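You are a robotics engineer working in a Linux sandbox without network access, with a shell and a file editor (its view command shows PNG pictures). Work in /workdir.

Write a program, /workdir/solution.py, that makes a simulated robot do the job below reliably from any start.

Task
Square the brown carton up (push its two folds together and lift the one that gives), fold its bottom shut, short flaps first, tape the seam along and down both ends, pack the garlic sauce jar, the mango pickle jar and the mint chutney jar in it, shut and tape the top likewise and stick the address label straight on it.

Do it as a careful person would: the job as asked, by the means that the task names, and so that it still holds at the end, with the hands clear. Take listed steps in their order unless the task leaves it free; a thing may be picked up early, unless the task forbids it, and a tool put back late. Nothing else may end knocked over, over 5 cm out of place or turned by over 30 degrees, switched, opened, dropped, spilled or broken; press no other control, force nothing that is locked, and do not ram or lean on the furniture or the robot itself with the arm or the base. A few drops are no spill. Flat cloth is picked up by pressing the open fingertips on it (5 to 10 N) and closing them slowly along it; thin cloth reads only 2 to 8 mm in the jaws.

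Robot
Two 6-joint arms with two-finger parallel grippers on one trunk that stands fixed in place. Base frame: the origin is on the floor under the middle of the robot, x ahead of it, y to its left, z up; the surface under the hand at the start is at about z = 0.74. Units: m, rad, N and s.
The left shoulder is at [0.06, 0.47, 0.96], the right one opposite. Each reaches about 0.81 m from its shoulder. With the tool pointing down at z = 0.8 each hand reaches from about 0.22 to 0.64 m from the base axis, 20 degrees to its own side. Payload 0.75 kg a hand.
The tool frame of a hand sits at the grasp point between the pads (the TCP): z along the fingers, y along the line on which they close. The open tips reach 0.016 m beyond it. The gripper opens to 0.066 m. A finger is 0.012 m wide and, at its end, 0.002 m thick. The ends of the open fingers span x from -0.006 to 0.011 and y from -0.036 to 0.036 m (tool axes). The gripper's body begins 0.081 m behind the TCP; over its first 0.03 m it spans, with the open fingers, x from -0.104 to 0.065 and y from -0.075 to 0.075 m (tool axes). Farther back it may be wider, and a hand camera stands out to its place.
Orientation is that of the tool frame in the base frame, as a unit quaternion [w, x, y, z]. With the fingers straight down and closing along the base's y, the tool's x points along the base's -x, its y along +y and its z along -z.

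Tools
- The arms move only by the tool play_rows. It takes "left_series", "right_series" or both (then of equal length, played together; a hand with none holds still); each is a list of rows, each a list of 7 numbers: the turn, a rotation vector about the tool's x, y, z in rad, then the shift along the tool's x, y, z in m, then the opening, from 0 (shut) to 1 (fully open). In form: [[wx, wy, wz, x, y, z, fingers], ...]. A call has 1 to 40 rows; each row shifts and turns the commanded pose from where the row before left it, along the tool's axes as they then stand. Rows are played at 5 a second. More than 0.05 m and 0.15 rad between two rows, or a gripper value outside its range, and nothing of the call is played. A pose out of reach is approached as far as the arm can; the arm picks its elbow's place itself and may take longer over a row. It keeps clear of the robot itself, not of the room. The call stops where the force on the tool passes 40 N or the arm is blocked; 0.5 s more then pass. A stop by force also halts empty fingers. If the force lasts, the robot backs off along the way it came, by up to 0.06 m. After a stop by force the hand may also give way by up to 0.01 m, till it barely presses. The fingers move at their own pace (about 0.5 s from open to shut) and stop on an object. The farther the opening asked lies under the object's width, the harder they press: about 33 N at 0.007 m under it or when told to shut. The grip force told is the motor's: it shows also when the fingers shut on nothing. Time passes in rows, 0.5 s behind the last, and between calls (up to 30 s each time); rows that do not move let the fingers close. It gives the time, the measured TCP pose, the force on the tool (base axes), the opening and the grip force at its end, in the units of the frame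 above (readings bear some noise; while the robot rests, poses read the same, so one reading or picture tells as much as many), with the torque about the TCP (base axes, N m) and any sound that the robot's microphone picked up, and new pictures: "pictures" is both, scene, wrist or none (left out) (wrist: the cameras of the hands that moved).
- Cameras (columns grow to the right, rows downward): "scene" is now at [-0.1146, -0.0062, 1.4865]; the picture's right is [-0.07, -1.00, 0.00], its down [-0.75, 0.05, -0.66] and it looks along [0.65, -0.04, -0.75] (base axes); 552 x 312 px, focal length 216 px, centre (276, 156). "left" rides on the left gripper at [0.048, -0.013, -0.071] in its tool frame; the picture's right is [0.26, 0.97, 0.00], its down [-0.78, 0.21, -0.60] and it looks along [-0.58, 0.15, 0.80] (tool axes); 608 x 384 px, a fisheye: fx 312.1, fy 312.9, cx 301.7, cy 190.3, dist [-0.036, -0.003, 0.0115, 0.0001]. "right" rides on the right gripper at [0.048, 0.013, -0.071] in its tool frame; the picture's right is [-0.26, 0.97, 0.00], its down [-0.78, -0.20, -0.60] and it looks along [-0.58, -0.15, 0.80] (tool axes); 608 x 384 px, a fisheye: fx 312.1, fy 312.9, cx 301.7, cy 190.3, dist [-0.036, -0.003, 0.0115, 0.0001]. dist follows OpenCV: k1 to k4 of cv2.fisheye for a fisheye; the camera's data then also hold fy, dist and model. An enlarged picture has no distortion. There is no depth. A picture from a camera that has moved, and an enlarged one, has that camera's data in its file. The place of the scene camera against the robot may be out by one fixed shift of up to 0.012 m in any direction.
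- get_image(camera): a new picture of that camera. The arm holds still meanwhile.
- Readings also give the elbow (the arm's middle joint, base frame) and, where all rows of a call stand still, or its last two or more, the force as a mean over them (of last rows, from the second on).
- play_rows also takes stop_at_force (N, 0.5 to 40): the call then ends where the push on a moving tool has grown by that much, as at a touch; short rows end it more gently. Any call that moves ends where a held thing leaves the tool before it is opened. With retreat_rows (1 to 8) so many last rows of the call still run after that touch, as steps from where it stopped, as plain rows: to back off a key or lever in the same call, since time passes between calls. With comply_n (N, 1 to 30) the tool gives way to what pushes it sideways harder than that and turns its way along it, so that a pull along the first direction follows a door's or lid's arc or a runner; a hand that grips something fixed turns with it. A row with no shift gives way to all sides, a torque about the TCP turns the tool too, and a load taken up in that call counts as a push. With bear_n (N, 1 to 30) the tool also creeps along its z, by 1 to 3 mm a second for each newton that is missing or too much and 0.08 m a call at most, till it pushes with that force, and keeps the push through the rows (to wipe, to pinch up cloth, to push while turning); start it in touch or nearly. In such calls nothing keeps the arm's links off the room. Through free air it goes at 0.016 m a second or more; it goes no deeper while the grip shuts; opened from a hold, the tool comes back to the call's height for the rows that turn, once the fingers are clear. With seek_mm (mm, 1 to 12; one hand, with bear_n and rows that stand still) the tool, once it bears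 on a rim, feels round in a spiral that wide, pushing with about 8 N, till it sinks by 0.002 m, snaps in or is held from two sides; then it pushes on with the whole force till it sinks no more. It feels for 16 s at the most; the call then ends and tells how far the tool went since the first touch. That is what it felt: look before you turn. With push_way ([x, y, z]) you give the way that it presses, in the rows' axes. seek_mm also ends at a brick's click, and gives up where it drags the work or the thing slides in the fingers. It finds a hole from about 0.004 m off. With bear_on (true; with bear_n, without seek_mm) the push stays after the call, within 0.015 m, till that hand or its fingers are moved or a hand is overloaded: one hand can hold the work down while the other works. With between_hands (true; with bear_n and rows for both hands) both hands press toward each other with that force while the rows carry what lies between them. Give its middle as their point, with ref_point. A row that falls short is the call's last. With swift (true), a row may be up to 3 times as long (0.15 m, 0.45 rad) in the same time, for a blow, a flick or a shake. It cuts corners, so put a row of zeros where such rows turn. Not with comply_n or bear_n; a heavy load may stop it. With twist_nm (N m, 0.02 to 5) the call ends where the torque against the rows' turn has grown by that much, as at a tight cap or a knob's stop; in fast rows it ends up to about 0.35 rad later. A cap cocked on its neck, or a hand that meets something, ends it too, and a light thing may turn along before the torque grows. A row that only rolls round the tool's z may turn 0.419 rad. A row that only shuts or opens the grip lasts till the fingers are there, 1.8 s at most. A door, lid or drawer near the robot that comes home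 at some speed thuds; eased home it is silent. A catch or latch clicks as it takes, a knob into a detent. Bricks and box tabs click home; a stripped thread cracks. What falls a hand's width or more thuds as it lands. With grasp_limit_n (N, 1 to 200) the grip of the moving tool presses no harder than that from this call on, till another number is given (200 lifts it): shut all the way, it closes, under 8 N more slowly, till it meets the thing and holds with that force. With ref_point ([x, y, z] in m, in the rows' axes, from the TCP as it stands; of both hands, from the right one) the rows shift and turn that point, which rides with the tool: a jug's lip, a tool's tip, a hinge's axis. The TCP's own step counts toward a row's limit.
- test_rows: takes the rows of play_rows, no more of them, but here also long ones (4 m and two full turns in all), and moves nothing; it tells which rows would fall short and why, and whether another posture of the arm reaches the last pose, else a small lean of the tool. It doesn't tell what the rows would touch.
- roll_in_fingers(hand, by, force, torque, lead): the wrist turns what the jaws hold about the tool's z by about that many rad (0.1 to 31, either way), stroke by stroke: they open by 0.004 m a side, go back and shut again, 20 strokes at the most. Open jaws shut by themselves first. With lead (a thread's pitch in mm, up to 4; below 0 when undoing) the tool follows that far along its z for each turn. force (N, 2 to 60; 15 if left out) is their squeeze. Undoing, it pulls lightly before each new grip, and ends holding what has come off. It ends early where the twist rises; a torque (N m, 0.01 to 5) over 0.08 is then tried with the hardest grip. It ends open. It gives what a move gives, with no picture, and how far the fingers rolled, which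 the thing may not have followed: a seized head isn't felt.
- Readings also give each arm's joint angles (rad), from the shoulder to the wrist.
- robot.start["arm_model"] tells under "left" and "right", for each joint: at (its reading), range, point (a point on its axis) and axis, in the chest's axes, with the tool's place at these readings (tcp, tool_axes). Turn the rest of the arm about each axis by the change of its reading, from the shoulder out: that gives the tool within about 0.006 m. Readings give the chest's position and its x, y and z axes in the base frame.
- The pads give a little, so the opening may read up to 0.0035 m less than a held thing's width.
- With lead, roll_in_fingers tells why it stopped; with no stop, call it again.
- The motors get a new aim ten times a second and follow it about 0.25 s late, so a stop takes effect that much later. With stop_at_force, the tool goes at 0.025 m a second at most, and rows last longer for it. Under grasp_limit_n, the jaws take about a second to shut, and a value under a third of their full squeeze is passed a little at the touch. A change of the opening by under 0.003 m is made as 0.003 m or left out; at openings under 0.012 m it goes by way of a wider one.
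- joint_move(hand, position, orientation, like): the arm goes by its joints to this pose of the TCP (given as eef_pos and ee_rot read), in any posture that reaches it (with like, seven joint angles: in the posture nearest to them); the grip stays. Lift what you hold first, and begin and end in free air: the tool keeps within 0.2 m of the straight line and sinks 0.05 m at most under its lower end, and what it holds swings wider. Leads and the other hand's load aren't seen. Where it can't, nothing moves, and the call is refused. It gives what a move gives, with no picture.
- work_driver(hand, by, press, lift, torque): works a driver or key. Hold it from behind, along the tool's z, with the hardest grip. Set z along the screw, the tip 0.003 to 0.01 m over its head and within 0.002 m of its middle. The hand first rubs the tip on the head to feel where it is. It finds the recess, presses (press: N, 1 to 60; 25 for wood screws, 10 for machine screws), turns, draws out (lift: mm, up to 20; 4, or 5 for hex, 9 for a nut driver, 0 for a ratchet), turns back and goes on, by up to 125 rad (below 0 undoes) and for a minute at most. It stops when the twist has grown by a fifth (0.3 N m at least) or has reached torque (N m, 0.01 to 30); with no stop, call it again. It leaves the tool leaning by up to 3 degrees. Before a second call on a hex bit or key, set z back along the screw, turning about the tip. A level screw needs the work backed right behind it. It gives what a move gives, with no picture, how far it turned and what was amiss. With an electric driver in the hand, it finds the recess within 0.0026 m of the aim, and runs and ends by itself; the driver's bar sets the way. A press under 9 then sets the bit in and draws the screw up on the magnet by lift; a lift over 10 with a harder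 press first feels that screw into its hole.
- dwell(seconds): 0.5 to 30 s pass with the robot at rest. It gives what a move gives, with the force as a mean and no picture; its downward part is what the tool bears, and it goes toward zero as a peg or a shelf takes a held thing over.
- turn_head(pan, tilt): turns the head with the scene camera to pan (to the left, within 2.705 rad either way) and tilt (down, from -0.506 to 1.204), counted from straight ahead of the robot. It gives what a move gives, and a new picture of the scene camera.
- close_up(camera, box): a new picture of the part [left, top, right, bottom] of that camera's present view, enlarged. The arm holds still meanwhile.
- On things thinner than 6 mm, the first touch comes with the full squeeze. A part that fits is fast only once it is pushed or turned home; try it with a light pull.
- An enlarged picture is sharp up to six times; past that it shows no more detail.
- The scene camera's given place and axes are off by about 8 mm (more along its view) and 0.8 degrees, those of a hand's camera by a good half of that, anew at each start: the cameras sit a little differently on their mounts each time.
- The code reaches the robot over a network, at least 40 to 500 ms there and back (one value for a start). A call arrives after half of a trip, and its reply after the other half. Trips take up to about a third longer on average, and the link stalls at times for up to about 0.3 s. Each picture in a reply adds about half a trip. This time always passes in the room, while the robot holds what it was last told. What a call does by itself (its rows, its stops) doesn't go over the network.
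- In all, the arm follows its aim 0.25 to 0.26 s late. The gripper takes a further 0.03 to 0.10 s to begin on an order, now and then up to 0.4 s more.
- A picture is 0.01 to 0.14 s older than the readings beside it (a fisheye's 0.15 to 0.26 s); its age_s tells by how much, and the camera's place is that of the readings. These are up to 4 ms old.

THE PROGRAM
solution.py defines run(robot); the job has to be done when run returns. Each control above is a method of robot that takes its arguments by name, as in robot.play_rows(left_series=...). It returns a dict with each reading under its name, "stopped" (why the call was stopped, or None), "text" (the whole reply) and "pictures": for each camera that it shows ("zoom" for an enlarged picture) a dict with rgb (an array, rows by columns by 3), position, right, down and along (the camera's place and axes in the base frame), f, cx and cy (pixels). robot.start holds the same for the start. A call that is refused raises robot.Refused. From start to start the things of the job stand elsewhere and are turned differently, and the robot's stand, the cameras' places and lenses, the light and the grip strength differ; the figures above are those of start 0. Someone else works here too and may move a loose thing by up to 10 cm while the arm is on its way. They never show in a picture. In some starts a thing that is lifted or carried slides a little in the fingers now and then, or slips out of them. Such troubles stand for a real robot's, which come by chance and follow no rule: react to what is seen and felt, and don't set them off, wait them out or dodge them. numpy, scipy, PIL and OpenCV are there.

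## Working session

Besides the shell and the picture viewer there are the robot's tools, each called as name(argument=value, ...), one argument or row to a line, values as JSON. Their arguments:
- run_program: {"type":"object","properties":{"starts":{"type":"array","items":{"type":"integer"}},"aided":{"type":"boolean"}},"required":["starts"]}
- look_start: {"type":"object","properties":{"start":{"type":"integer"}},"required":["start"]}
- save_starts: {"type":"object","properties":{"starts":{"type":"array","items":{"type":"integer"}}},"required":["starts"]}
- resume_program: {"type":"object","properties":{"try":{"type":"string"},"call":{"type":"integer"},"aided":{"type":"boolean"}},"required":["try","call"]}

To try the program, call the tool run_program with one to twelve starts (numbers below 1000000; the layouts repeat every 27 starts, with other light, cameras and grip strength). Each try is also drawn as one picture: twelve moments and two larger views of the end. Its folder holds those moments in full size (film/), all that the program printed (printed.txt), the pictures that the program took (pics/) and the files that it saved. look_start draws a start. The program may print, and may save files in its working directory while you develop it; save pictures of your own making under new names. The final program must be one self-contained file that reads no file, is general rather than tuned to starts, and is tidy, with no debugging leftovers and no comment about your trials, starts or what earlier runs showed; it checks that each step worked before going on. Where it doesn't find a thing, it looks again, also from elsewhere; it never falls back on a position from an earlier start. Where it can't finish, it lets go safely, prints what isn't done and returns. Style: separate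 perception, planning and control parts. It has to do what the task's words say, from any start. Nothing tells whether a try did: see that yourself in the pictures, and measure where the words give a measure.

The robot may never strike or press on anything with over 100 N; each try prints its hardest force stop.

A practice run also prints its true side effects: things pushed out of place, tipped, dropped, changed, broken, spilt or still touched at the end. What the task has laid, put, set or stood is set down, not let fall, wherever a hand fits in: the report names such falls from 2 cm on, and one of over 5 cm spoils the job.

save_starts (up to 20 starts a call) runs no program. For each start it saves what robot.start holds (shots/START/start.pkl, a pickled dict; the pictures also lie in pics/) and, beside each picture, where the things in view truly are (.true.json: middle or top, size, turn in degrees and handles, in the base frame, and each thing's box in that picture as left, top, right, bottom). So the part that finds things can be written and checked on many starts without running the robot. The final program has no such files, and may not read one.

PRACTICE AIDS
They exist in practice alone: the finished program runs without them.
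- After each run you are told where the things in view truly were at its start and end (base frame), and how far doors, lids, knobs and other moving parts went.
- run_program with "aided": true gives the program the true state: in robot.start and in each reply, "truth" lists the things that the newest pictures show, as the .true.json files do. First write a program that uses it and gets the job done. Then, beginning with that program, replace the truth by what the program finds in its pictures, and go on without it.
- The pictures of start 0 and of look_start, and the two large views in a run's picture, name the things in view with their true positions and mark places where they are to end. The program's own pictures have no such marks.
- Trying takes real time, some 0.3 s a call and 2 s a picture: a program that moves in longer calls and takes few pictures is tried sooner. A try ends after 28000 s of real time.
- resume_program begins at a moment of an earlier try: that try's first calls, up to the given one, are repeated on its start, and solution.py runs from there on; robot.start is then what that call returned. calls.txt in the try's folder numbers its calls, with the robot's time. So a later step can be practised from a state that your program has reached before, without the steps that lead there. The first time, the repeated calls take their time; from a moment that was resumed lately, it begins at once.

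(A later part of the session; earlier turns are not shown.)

```bash
cd /workdir && wc -l src/*.py && cat src/a_geometry.py src/b_control.py
```

```text
  189 src/a_geometry.py
  229 src/b_control.py
  133 src/c_space.py
  492 src/d_plan.py
  476 src/e_see.py
  256 src/f_job.py
 1775 total
import itertools
import re

import cv2
import numpy as np
from scipy.optimize import least_squares
from scipy.spatial.transform import Rotation

# ======================================================================
# Geometry
# ======================================================================

X, Y, Z = np.eye(3)
CORNERS = np.array(list(itertools.product((-1, 1), repeat=3)), float)
HANDS = ("left", "right")
OTHER = {"left": "right", "right": "left"}


class Trouble(Exception):
    """A step could not be done."""


def unit(v):
    v = np.asarray(v, float)
    return v / np.linalg.norm(v)


def level(v):
    """The horizontal unit vector under v."""
    return unit([v[0], v[1], 0.0])


def rot(axis, degrees):
    return Rotation.from_rotvec(unit(axis) * np.radians(degrees)).as_matrix()


def rot_exp(v):
    return Rotation.from_rotvec(np.asarray(v, float)).as_matrix()


def rot_log(R):
    return Rotation.from_matrix(R).as_rotvec()


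def heading(degrees):
    return rot(Z, degrees) @ X


def yaw_of(v):
    return float(np.degrees(np.arctan2(v[1], v[0])))


def pose(p, R):
    T = np.eye(4)
    T[:3, :3], T[:3, 3] = R, p
    return T


def axes(z, y=None, x=None):
    """Tool axes with the fingers along z, and y or x as near as can be to the one given."""
    z = unit(z)
    if y is None:
        y = np.cross(z, x)
    y = np.asarray(y, float)
    y = unit(y - z * (y @ z))
    return np.column_stack([np.cross(y, z), y, z])


def lean(toward, degrees):
    """A finger direction that points down and, by this angle, toward a level direction."""
    t = np.radians(degrees)
    return np.asarray(toward) * np.sin(t) - Z * np.cos(t)


def put(spot, point, R):
    """The tool pose with axes R that brings a spot of the tool to a point of the room."""
    return pose(np.asarray(point) - R @ np.asarray(spot, float), R)


def apply(T, p):
    return np.asarray(p, float) @ T[:3, :3].T + T[:3, 3]


def shifted(T, d):
    return pose(T[:3, 3] + d, T[:3, :3])


def turned(T, R, about):
    return pose(about + R @ (T[:3, 3] - about), R @ T[:3, :3])


def blend(A, B, t):
    turn = rot_log(A[:3, :3].T @ B[:3, :3])
    return pose(A[:3, 3] + (B[:3, 3] - A[:3, 3]) * t, A[:3, :3] @ rot_exp(turn * t))


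def apart(A, B):
    """Distance and angle between two poses."""
    return np.linalg.norm(B[:3, 3] - A[:3, 3]), np.linalg.norm(rot_log(A[:3, :3].T @ B[:3, :3]))


# ======================================================================
# Arm model
# ======================================================================

SHOULDER = {"left": np.array([0.06, 0.47, 0.96]), "right": np.array([0.06, -0.47, 0.96])}
MIRROR = {"left": -1.0, "right": 1.0}
UPPER_ARM, FOREARM, HAND_LENGTH, ELBOW_SET = 0.3059, 0.300, 0.1997, np.arctan2(0.06, 0.3)
JOINT_LOW = np.array([-3.054, -1.815, 0.035, -3.054, -1.8326, -3.054])
JOINT_HIGH = np.array([3.054, 1.2217, 3.106, 3.054, 2.199, 3.054])
JOINT_STIFFNESS = np.array([300.0, 350.0, 380.0, 90.0, 90.0, 15.0])
JAW = 0.066
TIP = 0.016


def _rz(a):
    c, s = np.cos(a), np.sin(a)
    return np.array([[c, -s, 0], [s, c, 0], [0, 0, 1]])


def _ry(a):
    c, s = np.cos(a), np.sin(a)
    return np.array([[c, 0, s], [0, 1, 0], [-s, 0, c]])


def links(hand, q):
    """Elbow, wrist and tool pose at the joint angles q."""
    m = MIRROR[hand]
    waist = _rz(m * q[0])
    elbow = SHOULDER[hand] + waist @ _ry(q[1] + ELBOW_SET)[:, 2] * UPPER_ARM
    fore = waist @ _ry(q[1] + q[2])
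    wrist = elbow + fore[:, 2] * FOREARM
    R = fore @ _rz(m * q[3]) @ _ry(q[4]) @ _rz(m * q[5])
    return elbow, wrist, pose(wrist + R[:, 2] * HAND_LENGTH, R)


def forward(hand, q):
    return links(hand, q)[2]


def postures(hand, T):
    """The joint angles that reach a pose: wrist bent forward first, then backward."""
    m = MIRROR[hand]
    d = T[:3, 3] - T[:3, 2] * HAND_LENGTH - SHOULDER[hand]
    reach = np.linalg.norm(d)
    if not 0.12 < reach < UPPER_ARM + FOREARM - 0.002:
        return []
    waist, pitch = np.arctan2(d[1], d[0]), np.arctan2(np.hypot(d[0], d[1]), d[2])
    upper = pitch - np.arccos((UPPER_ARM**2 + reach**2 - FOREARM**2) / (2 * UPPER_ARM * reach))
    fore = pitch + np.arccos((FOREARM**2 + reach**2 - UPPER_ARM**2) / (2 * FOREARM * reach))
    M = (_rz(waist) @ _ry(fore)).T @ T[:3, :3]
    return [np.array([m * waist, upper - ELBOW_SET, fore - upper + ELBOW_SET,
                      m * np.arctan2(s * M[1, 2], s * M[0, 2]), s * np.arccos(np.clip(M[2, 2], -1, 1)),
                      m * np.arctan2(s * M[2, 1], -s * M[2, 0])]) for s in (1, -1)]


def inverse(hand, T, near):
    """The joint angles for a pose that follow on from the angles near, or None."""
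    found = postures(hand, T)
    for q in found:
        q[[3, 5]] += 2 * np.pi * np.round((near - q)[[3, 5]] / (2 * np.pi))
    return min(found, key=lambda q: np.abs(q - near).sum(), default=None)


def within_limits(q, margin=0.09):
    return q is not None and (q > JOINT_LOW + margin).all() and (q < JOINT_HIGH - margin).all()


def joint_lag(hand, q):
    """How far the soft joints rest from their command: the sag, and half the friction band."""
    m = MIRROR[hand]
    elbow, wrist, T = links(hand, q)
    out = _rz(m * q[0])[:, 0]
    upper, fore, tool = (elbow - SHOULDER[hand]) @ out, (wrist - elbow) @ out, T[:3, 2] @ out
    frame = _rz(m * q[0]) @ _ry(q[1] + q[2])
    weight = np.cross(T[:3, 2], -Z)
    sag = [0.0, 2 + 66 * upper + 42 * fore + 4 * tool, 4.0,
           6 * m * weight @ frame[:, 2], 6 * weight @ (frame @ _rz(m * q[3]))[:, 1], 0.0]
    band = [3.0, 10.4 + 28 * upper + 15.7 * fore, 7.5, 3.3, 4.6, 3.4]
    return np.array(sag) * 1e-3, np.array(band) * 1e-3


def jacobian(hand, q, spot=(0, 0, 0)):
    """How a spot of the tool shifts (first three rows) and the tool turns with each joint."""
    T, columns = forward(hand, q), []
    for d in np.eye(6) * 1e-5:
        U = forward(hand, q + d)
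        columns.append(np.r_[apply(U, spot) - apply(T, spot), rot_log(U[:3, :3] @ T[:3, :3].T)])
    return np.column_stack(columns) / 1e-5
from a_geometry import *

# ======================================================================
# Control
# ======================================================================

ROW_SHIFT, ROW_TURN, ROWS_PER_CALL = 0.049, 0.147, 40


class Arm:
    """What one arm has been told, where it is meant to be, its joints' zero errors and the state of their friction."""

    def __init__(self, hand):
        self.hand = hand
        self.command = None
        self.aim = None
        self.way = np.zeros(6)
        self.trim = np.zeros(6)
        self.zero = np.zeros(6)
        self.opening = 1.0
        self.burden = None

    def command_for(self, q):
        """The pose to command so that the joints come to rest at q."""
        self.way = np.clip(self.way + (q - self.aim) / 0.002, -1, 1)
        self.aim = q
        sag, band = joint_lag(self.hand, q)
        if self.burden:
            weight, spot = self.burden
            sag -= weight * jacobian(self.hand, q, spot)[2] / JOINT_STIFFNESS
        wanted = q - self.zero - sag + self.way * band - self.trim
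        return forward(self.hand, np.clip(wanted, JOINT_LOW + 0.005, JOINT_HIGH - 0.005))


class Arms:
    """Moves both arms along joint paths and makes up for their sag and friction."""

    def __init__(self, robot):
        self.robot = robot
        self.reading = robot.start
        self.arm = {h: Arm(h) for h in HANDS}
        self.halted = None
        self.heard = []
        for h in HANDS:
            self.arm[h].opening = min(1.0, self.gap(h) / JAW)
            self.anchor(h)

    # ---- readings

    def take(self, reply):
        if "left_eef_pos" in reply:
            self.reading = reply
        for sounds in re.findall(r"heard: (.*)", reply["text"]):
            self.heard += sounds.split(", ")
        return reply

    def read_joints(self, hand):
        return np.array(self.reading[hand + "_joint angles"])[[0, 1, 3, 4, 5, 6]]

    def read_pose(self, hand):
        w, x, y, z = self.reading[hand + "_ee_rot"]
        return pose(self.reading[hand + "_eef_pos"], Rotation.from_quat([x, y, z, w]).as_matrix())

    def joints(self, hand):
        return self.read_joints(hand) + self.arm[hand].zero

    def pose(self, hand):
        return forward(hand, self.joints(hand))

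    def set_zero(self, hand, zero):
        arm = self.arm[hand]
        arm.aim, arm.zero = arm.aim + zero - arm.zero, zero

    def aim(self, hand):
        return forward(hand, self.arm[hand].aim)

    def miss(self, hand):
        """From where the tool is meant to be to where it is."""
        return self.pose(hand)[:3, 3] - self.aim(hand)[:3, 3]

    def gap(self, hand):
        return self.reading[hand + "_finger_gap"]

    # ---- motion

    def anchor(self, hand):
        """Make the arm's commanded pose known again by sending it to where it is."""
        T = self.read_pose(hand)
        self._send(hand, T, self.read_joints(hand))
        self._restart(hand, T)

    def _send(self, hand, T, q):
        x, y, z, w = Rotation.from_matrix(T[:3, :3]).as_quat()
        try:
            return not self.take(self.robot.joint_move(hand=hand, position=T[:3, 3].tolist(), orientation=[w, x, y, z],
                                                       like=np.insert(q, 2, 0.0).tolist()))["stopped"]
        except self.robot.Refused:
            return False

    def _restart(self, hand, command):
        arm = self.arm[hand]
        arm.command, arm.aim, arm.way = command, self.joints(hand), np.zeros(6)

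    def play(self, paths, loose=True, **options):
        """Play lists of (joint angles, opening), one for each moving hand. False if the arms were halted.

        With loose, the fingers are not meant to hold anything, so it is no halt when something leaves them."""
        rows, steps_of_rows = {h: [] for h in paths}, []
        for i in range(max(map(len, paths.values()))):
            steps = {h: path[min(i, len(path) - 1)] for h, path in paths.items()}
            goals = {h: self.arm[h].command_for(q) for h, (q, _) in steps.items()}
            spans = [apart(self.arm[h].command, T) for h, T in goals.items()]
            parts = int(max(max(d / ROW_SHIFT, a / ROW_TURN) for d, a in spans)) + 1
            steps_of_rows += [i] * parts
            for h, goal in goals.items():
                arm = self.arm[h]
                arm.opening = float(np.clip(steps[h][1], 0, 1))
                for k in range(parts):
                    T = blend(arm.command, goal, 1 / (parts - k))
                    D = np.linalg.inv(arm.command) @ T
                    rows[h].append([*rot_log(D[:3, :3]).tolist(), *D[:3, 3].tolist(), arm.opening])
                    arm.command = T
        self.halted = None
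        for i in range(0, len(steps_of_rows), ROWS_PER_CALL):
            series = {h + "_series": r[i:i + ROWS_PER_CALL] for h, r in rows.items()}
            reply = self.take(self.robot.play_rows(**series, **options))
            if reply["stopped"] or "out of reach" in reply["text"]:
                self.halted = reply["stopped"] or "out of reach"
                for h in paths:
                    self.anchor(h)
                row = re.search(r"row (\d+)", self.halted)
                if loose and row and "left the tool" in self.halted:
                    step = steps_of_rows[min(i + int(row[1]), len(steps_of_rows) - 1)]
                    return self.play({h: path[min(step, len(path) - 1):] for h, path in paths.items()}, **options)
                return False
        return True

    def solve(self, hand, poses):
        """The joint path through these poses from the arm's present aim."""
        q, path = self.arm[hand].aim, []
        for T in poses:
            q = inverse(hand, T, q)
            if not within_limits(q, 0.0):
                raise Trouble(f"the {hand} hand cannot reach {T[:3, 3].round(3)}")
            path.append(q)
        return path

    def bearing(self, hand, poses, forces, spot=(0, 0, TIP)):
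        """The poses to lead the soft arm through so that a spot of the tool, stopped at the poses given, presses with these forces."""
        forces = np.broadcast_to(forces, (len(poses), 3))
        return [forward(hand, q + force @ jacobian(hand, q, spot)[:3] / JOINT_STIFFNESS) for q, force in zip(self.solve(hand, poses), forces)]

    def follow(self, left=None, right=None, grips=None, **options):
        """Lead the hands through lists of poses, a row for each; grips holds an opening or a list of them."""
        paths = {}
        for h, poses in zip(HANDS, (left, right)):
            grip = (grips or {}).get(h)
            if poses is None and grip is None:
                continue
            qs = self.solve(h, poses) if poses is not None else [self.arm[h].aim]
            grip = self.arm[h].opening if grip is None else grip
            paths[h] = list(zip(qs, np.broadcast_to(grip, len(qs))))
        return self.play(paths, **options)

    def move(self, left=None, right=None, speed=0.2, grips=None, **options):
        """Move the hands along straight lines, so that they arrive together."""
        goals = {h: [T] for h, T in zip(HANDS, (left, right)) if T is not None}
        return self.trace(**goals, speed=speed, grips=grips, **options)

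    def trace(self, left=None, right=None, speed=0.2, grips=None, **options):
        """Lead the hands through lists of poses of equal length, on straight lines between them; grips may hold such lists too."""
        ways = {h: [self.aim(h)] + list(poses) for h, poses in zip(HANDS, (left, right)) if poses is not None}
        lines, marks = {h: [] for h in ways}, [0]
        for i in range(len(next(iter(ways.values()))) - 1):
            spans = [apart(w[i], w[i + 1]) for w in ways.values()]
            n = int(max(max(d * 5 / speed, a / 0.13) for d, a in spans)) + 1
            for h, w in ways.items():
                lines[h] += [blend(w[i], w[i + 1], (k + 1) / n) for k in range(n)]
            marks.append(marks[-1] + n)
        grips = {h: g if np.isscalar(g) else np.interp(np.arange(marks[-1]) + 1, marks, [self.arm[h].opening, *g])
                 for h, g in (grips or {}).items()}
        return self.follow(**lines, grips=grips, **options)

    def swing(self, left=None, right=None, grips=None):
        """Move the arms by their joints, through lists of joint angles."""
        paths = {}
        for h, stops in zip(HANDS, (left, right)):
            if stops is None:
                continue
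            q, path = self.arm[h].aim, []
            self.arm[h].trim = np.zeros(6)
            for goal in stops:
                samples = [forward(h, q + (goal - q) * t) for t in np.linspace(0, 1, 11)]
                pace = max(max(d / 0.04, a / 0.13) for d, a in map(apart, samples, samples[1:])) * 10
                n = int(max(pace, np.abs(goal - q).max() / 0.2)) + 1
                path += [q + (goal - q) * (i + 1) / n for i in range(n)]
                q = goal
            paths[h] = [(q, (grips or {}).get(h, self.arm[h].opening)) for q in path]
        return self.play(paths)

    def grip(self, left=None, right=None, **options):
        wanted = {h: g for h, g in zip(HANDS, (left, right)) if g is not None}
        return self.play({h: [(self.arm[h].aim, g)] for h, g in wanted.items()}, **options)

    def settle(self, hand, back=0.01 * Z, within=0.0015, along=None, tries=4):
        """Bring a hand in free air to its aim: learn what it misses by, draw back and come again."""
        arm, goal = self.arm[hand], self.aim(hand)
        for _ in range(tries):
            miss = self.miss(hand)
            if (np.linalg.norm(miss) if along is None else abs(miss @ along)) < within:
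                return True
            arm.trim += 0.7 * (self.joints(hand) - arm.aim)
            self.follow(**{hand: [shifted(goal, back * k) for k in (1, 0.4, 0)]})
        return False

    def insist(self, goals, ways, most=0.02, rounds=2):
        """Lead hands that work against something past their goals, along these ways, by as much as they have stayed behind."""
        lead = dict.fromkeys(goals, 0.0)
        for _ in range(rounds):
            for h, T in goals.items():
                lead[h] = float(np.clip(lead[h] + (T[:3, 3] - self.pose(h)[:3, 3]) @ ways[h], 0, most))
            self.move(**{h: shifted(T, lead[h] * ways[h]) for h, T in goals.items()}, speed=0.05)
        return lead

    def rest(self, *hands):
        """Let hands stay where they are, held by their joints' friction and pressing on nothing."""
        for h in hands:
            self.arm[h].aim, self.arm[h].way = self.joints(h), np.zeros(6)
        self.play({h: [(self.arm[h].aim, self.arm[h].opening)] for h in hands})
```

```bash
cd /workdir && cat src/c_space.py
```

```text
from a_geometry import *

# ======================================================================
# Planning: free space
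# ======================================================================

TABLE = 0.74
HOME = {"left": pose([0.25, 0.42, 1.08], axes(lean(X, 10), x=-X)), "right": pose([0.25, -0.42, 1.08], axes(lean(X, 10), x=-X))}


class Block:
    """A box that the arms keep clear of."""

    def __init__(self, T, size):
        self.T, self.half = T, np.asarray(size, float) / 2

    def distance(self, points):
        d = np.abs((points - self.T[:3, 3]) @ self.T[:3, :3]) - self.half
        return np.linalg.norm(np.maximum(d, 0), axis=1) + np.minimum(d.max(axis=1), 0)


class Post(Block):
    """An upright cylinder that the arms keep clear of."""

    def __init__(self, foot, radius, height):
        super().__init__(pose(foot + Z * height / 2, np.eye(3)), [2 * radius, 2 * radius, height])

    def distance(self, points):
        p = points - self.T[:3, 3]
        d = np.column_stack([np.hypot(p[:, 0], p[:, 1]), np.abs(p[:, 2])]) - self.half[1:]
        return np.linalg.norm(np.maximum(d, 0), axis=1) + np.minimum(d.max(axis=1), 0)


def standing(middle, yaw, size):
    """A block that stands on the table."""
    return Block(pose([middle[0], middle[1], TABLE + size[2] / 2], rot(Z, yaw)), size)


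PLATFORM = Block(pose([-0.125, 0, 0.7], np.eye(3)), [0.6, 1.24, 0.28])
TABLE_TOP = Block(pose([0.7, 0, TABLE - 0.1], np.eye(3)), [1.1, 3.0, 0.2])

FINGER_BALLS = np.array([[0.0, 0.001, 0.010, 0.006], [0.0, 0.005, -0.006, 0.011], [0.0, 0.017, -0.064, 0.016]]
                        + [[s * x, y, z, 0.012] for s in (-1, 1) for x, y, z in ((0.009, 0.012, -0.027), (0.016, 0.017, -0.05))])
HAND_BALLS = np.array([[0, y, -0.088, 0.02] for y in (-0.04, -0.013, 0.013, 0.04)]
                      + [[x, y, -0.087, 0.013] for x in (-0.009, 0.009) for y in (-0.064, 0.064)]
                      + [[0.052, y, -0.081, 0.013] for y in (-0.013, 0.013)]
                      + [[x, y, z, 0.015] for x, z in ((-0.094, -0.11), (-0.075, -0.121)) for y in (-0.009, 0.009)]
                      + [[-0.045, 0, -0.128, 0.016], [-0.005, 0, -0.118, 0.028], [0, 0, -0.16, 0.032], [0, 0, -0.2, 0.04]])
FINGERS = 2 * len(FINGER_BALLS)


def hand_balls(T, opening, load=None):
    """Balls (x, y, z, radius) that fill a hand at this pose, the fingers first, and what it holds."""
    finger = FINGER_BALLS + [0, opening * JAW / 2, 0, 0]
    balls = np.vstack([finger, finger * [1, -1, 1, 1], HAND_BALLS] + ([] if load is None else [load]))
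    return np.column_stack([apply(T, balls[:, :3]), balls[:, 3]])


def arm_balls(hand, q, opening, load=None):
    elbow, wrist, T = links(hand, q)
    t = np.linspace(0, 1, 7)[:, None]
    line = np.vstack([wrist + t[1:] * (elbow - wrist), elbow + t[1:5] * (SHOULDER[hand] - elbow)])
    return np.vstack([hand_balls(T, opening, load), np.column_stack([line, np.full(len(line), 0.038)])])


def room_gap(balls, blocks):
    return min((float((b.distance(balls[:, :3]) - balls[:, 3]).min()) for b in blocks), default=1.0)


def ball_gap(a, b):
    return float((np.linalg.norm(a[:, None, :3] - b[:, :3], axis=2) - a[:, 3:] - b[:, 3]).min())


def own_gap(hand, balls):
    """How far a hand and its load are from the platform and from the foot and upper part of their own arm."""
    foot = np.array([[*(SHOULDER[hand] - k * Z), r] for k, r in ((0, 0.06), (0.07, 0.08))])
    return min(room_gap(balls, [PLATFORM]), ball_gap(balls[:-10], np.vstack([foot, balls[-3:]])))


def ease(hand, q):
    """How far a posture is from the arm's limits, in rad: joint ends, full stretch and a straight wrist."""
    return min((q - JOINT_LOW).min(), (JOINT_HIGH - q).min(), (q[2] - 0.42) * 0.7, abs(q[4]) * 0.7)


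def joint_paths(hand, poses):
    """The unbroken joint paths through a list of poses, one for each way of the wrist."""
    found = []
    for q in postures(hand, poses[0]):
        path = [q]
        for T in poses[1:]:
            q = inverse(hand, T, path[-1])
            if q is None or np.abs(q - path[-1]).max() > 1.2:
                break
            path.append(q)
        if len(path) == len(poses) and all(within_limits(q) for q in path):
            found.append(path)
    return found


def between(a, b, step=0.08):
    n = int(np.abs((b - a) * [1.5, 1.5, 1, 0.6, 0.6, 0.4]).max() / step) + 2
    return [a + (b - a) * t for t in np.linspace(0, 1, n)]


def find_route(start, goal, gap, wanted=0.03):
    """Joint angles to pass on the way to a goal so that gap(q) stays near what is wanted or what the ends allow."""
    ends = [(q, min(gap(q), wanted)) for q in (start, goal)]

    def free(a, b):
        for q in between(a, b):
            needed = min(wanted, *(g + 0.03 * np.abs(q - e).max() for e, g in ends)) - 0.004
            if gap(q) < needed:
                return False
        return True

    if free(start, goal):
        return [goal]
    rng = np.random.default_rng(0)
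    trees = [[[start]], [[goal]]]
    for turn in range(600):
        grown, other = trees[turn % 2], trees[1 - turn % 2]
        mix = rng.uniform()
        q = start * mix + goal * (1 - mix) + [0, -0.3, -0.1, 0, 0, 0] + rng.normal(size=6) * (0.2 + turn / 600)
        q = np.clip(q, JOINT_LOW + 0.1, JOINT_HIGH - 0.1)
        branch = min(grown, key=lambda b: np.abs(b[-1] - q).sum() + 0.5 * len(b))
        if gap(q) < wanted or not free(branch[-1], q):
            continue
        grown.append(branch + [q])
        for rest in sorted(other, key=lambda b: np.abs(b[-1] - q).sum() + 0.5 * len(b))[:2]:
            if free(q, rest[-1]):
                route = grown[-1] + rest[::-1]
                return (route if turn % 2 == 0 else route[::-1])[1:]
    raise Trouble("there is no free way for the arm")
```

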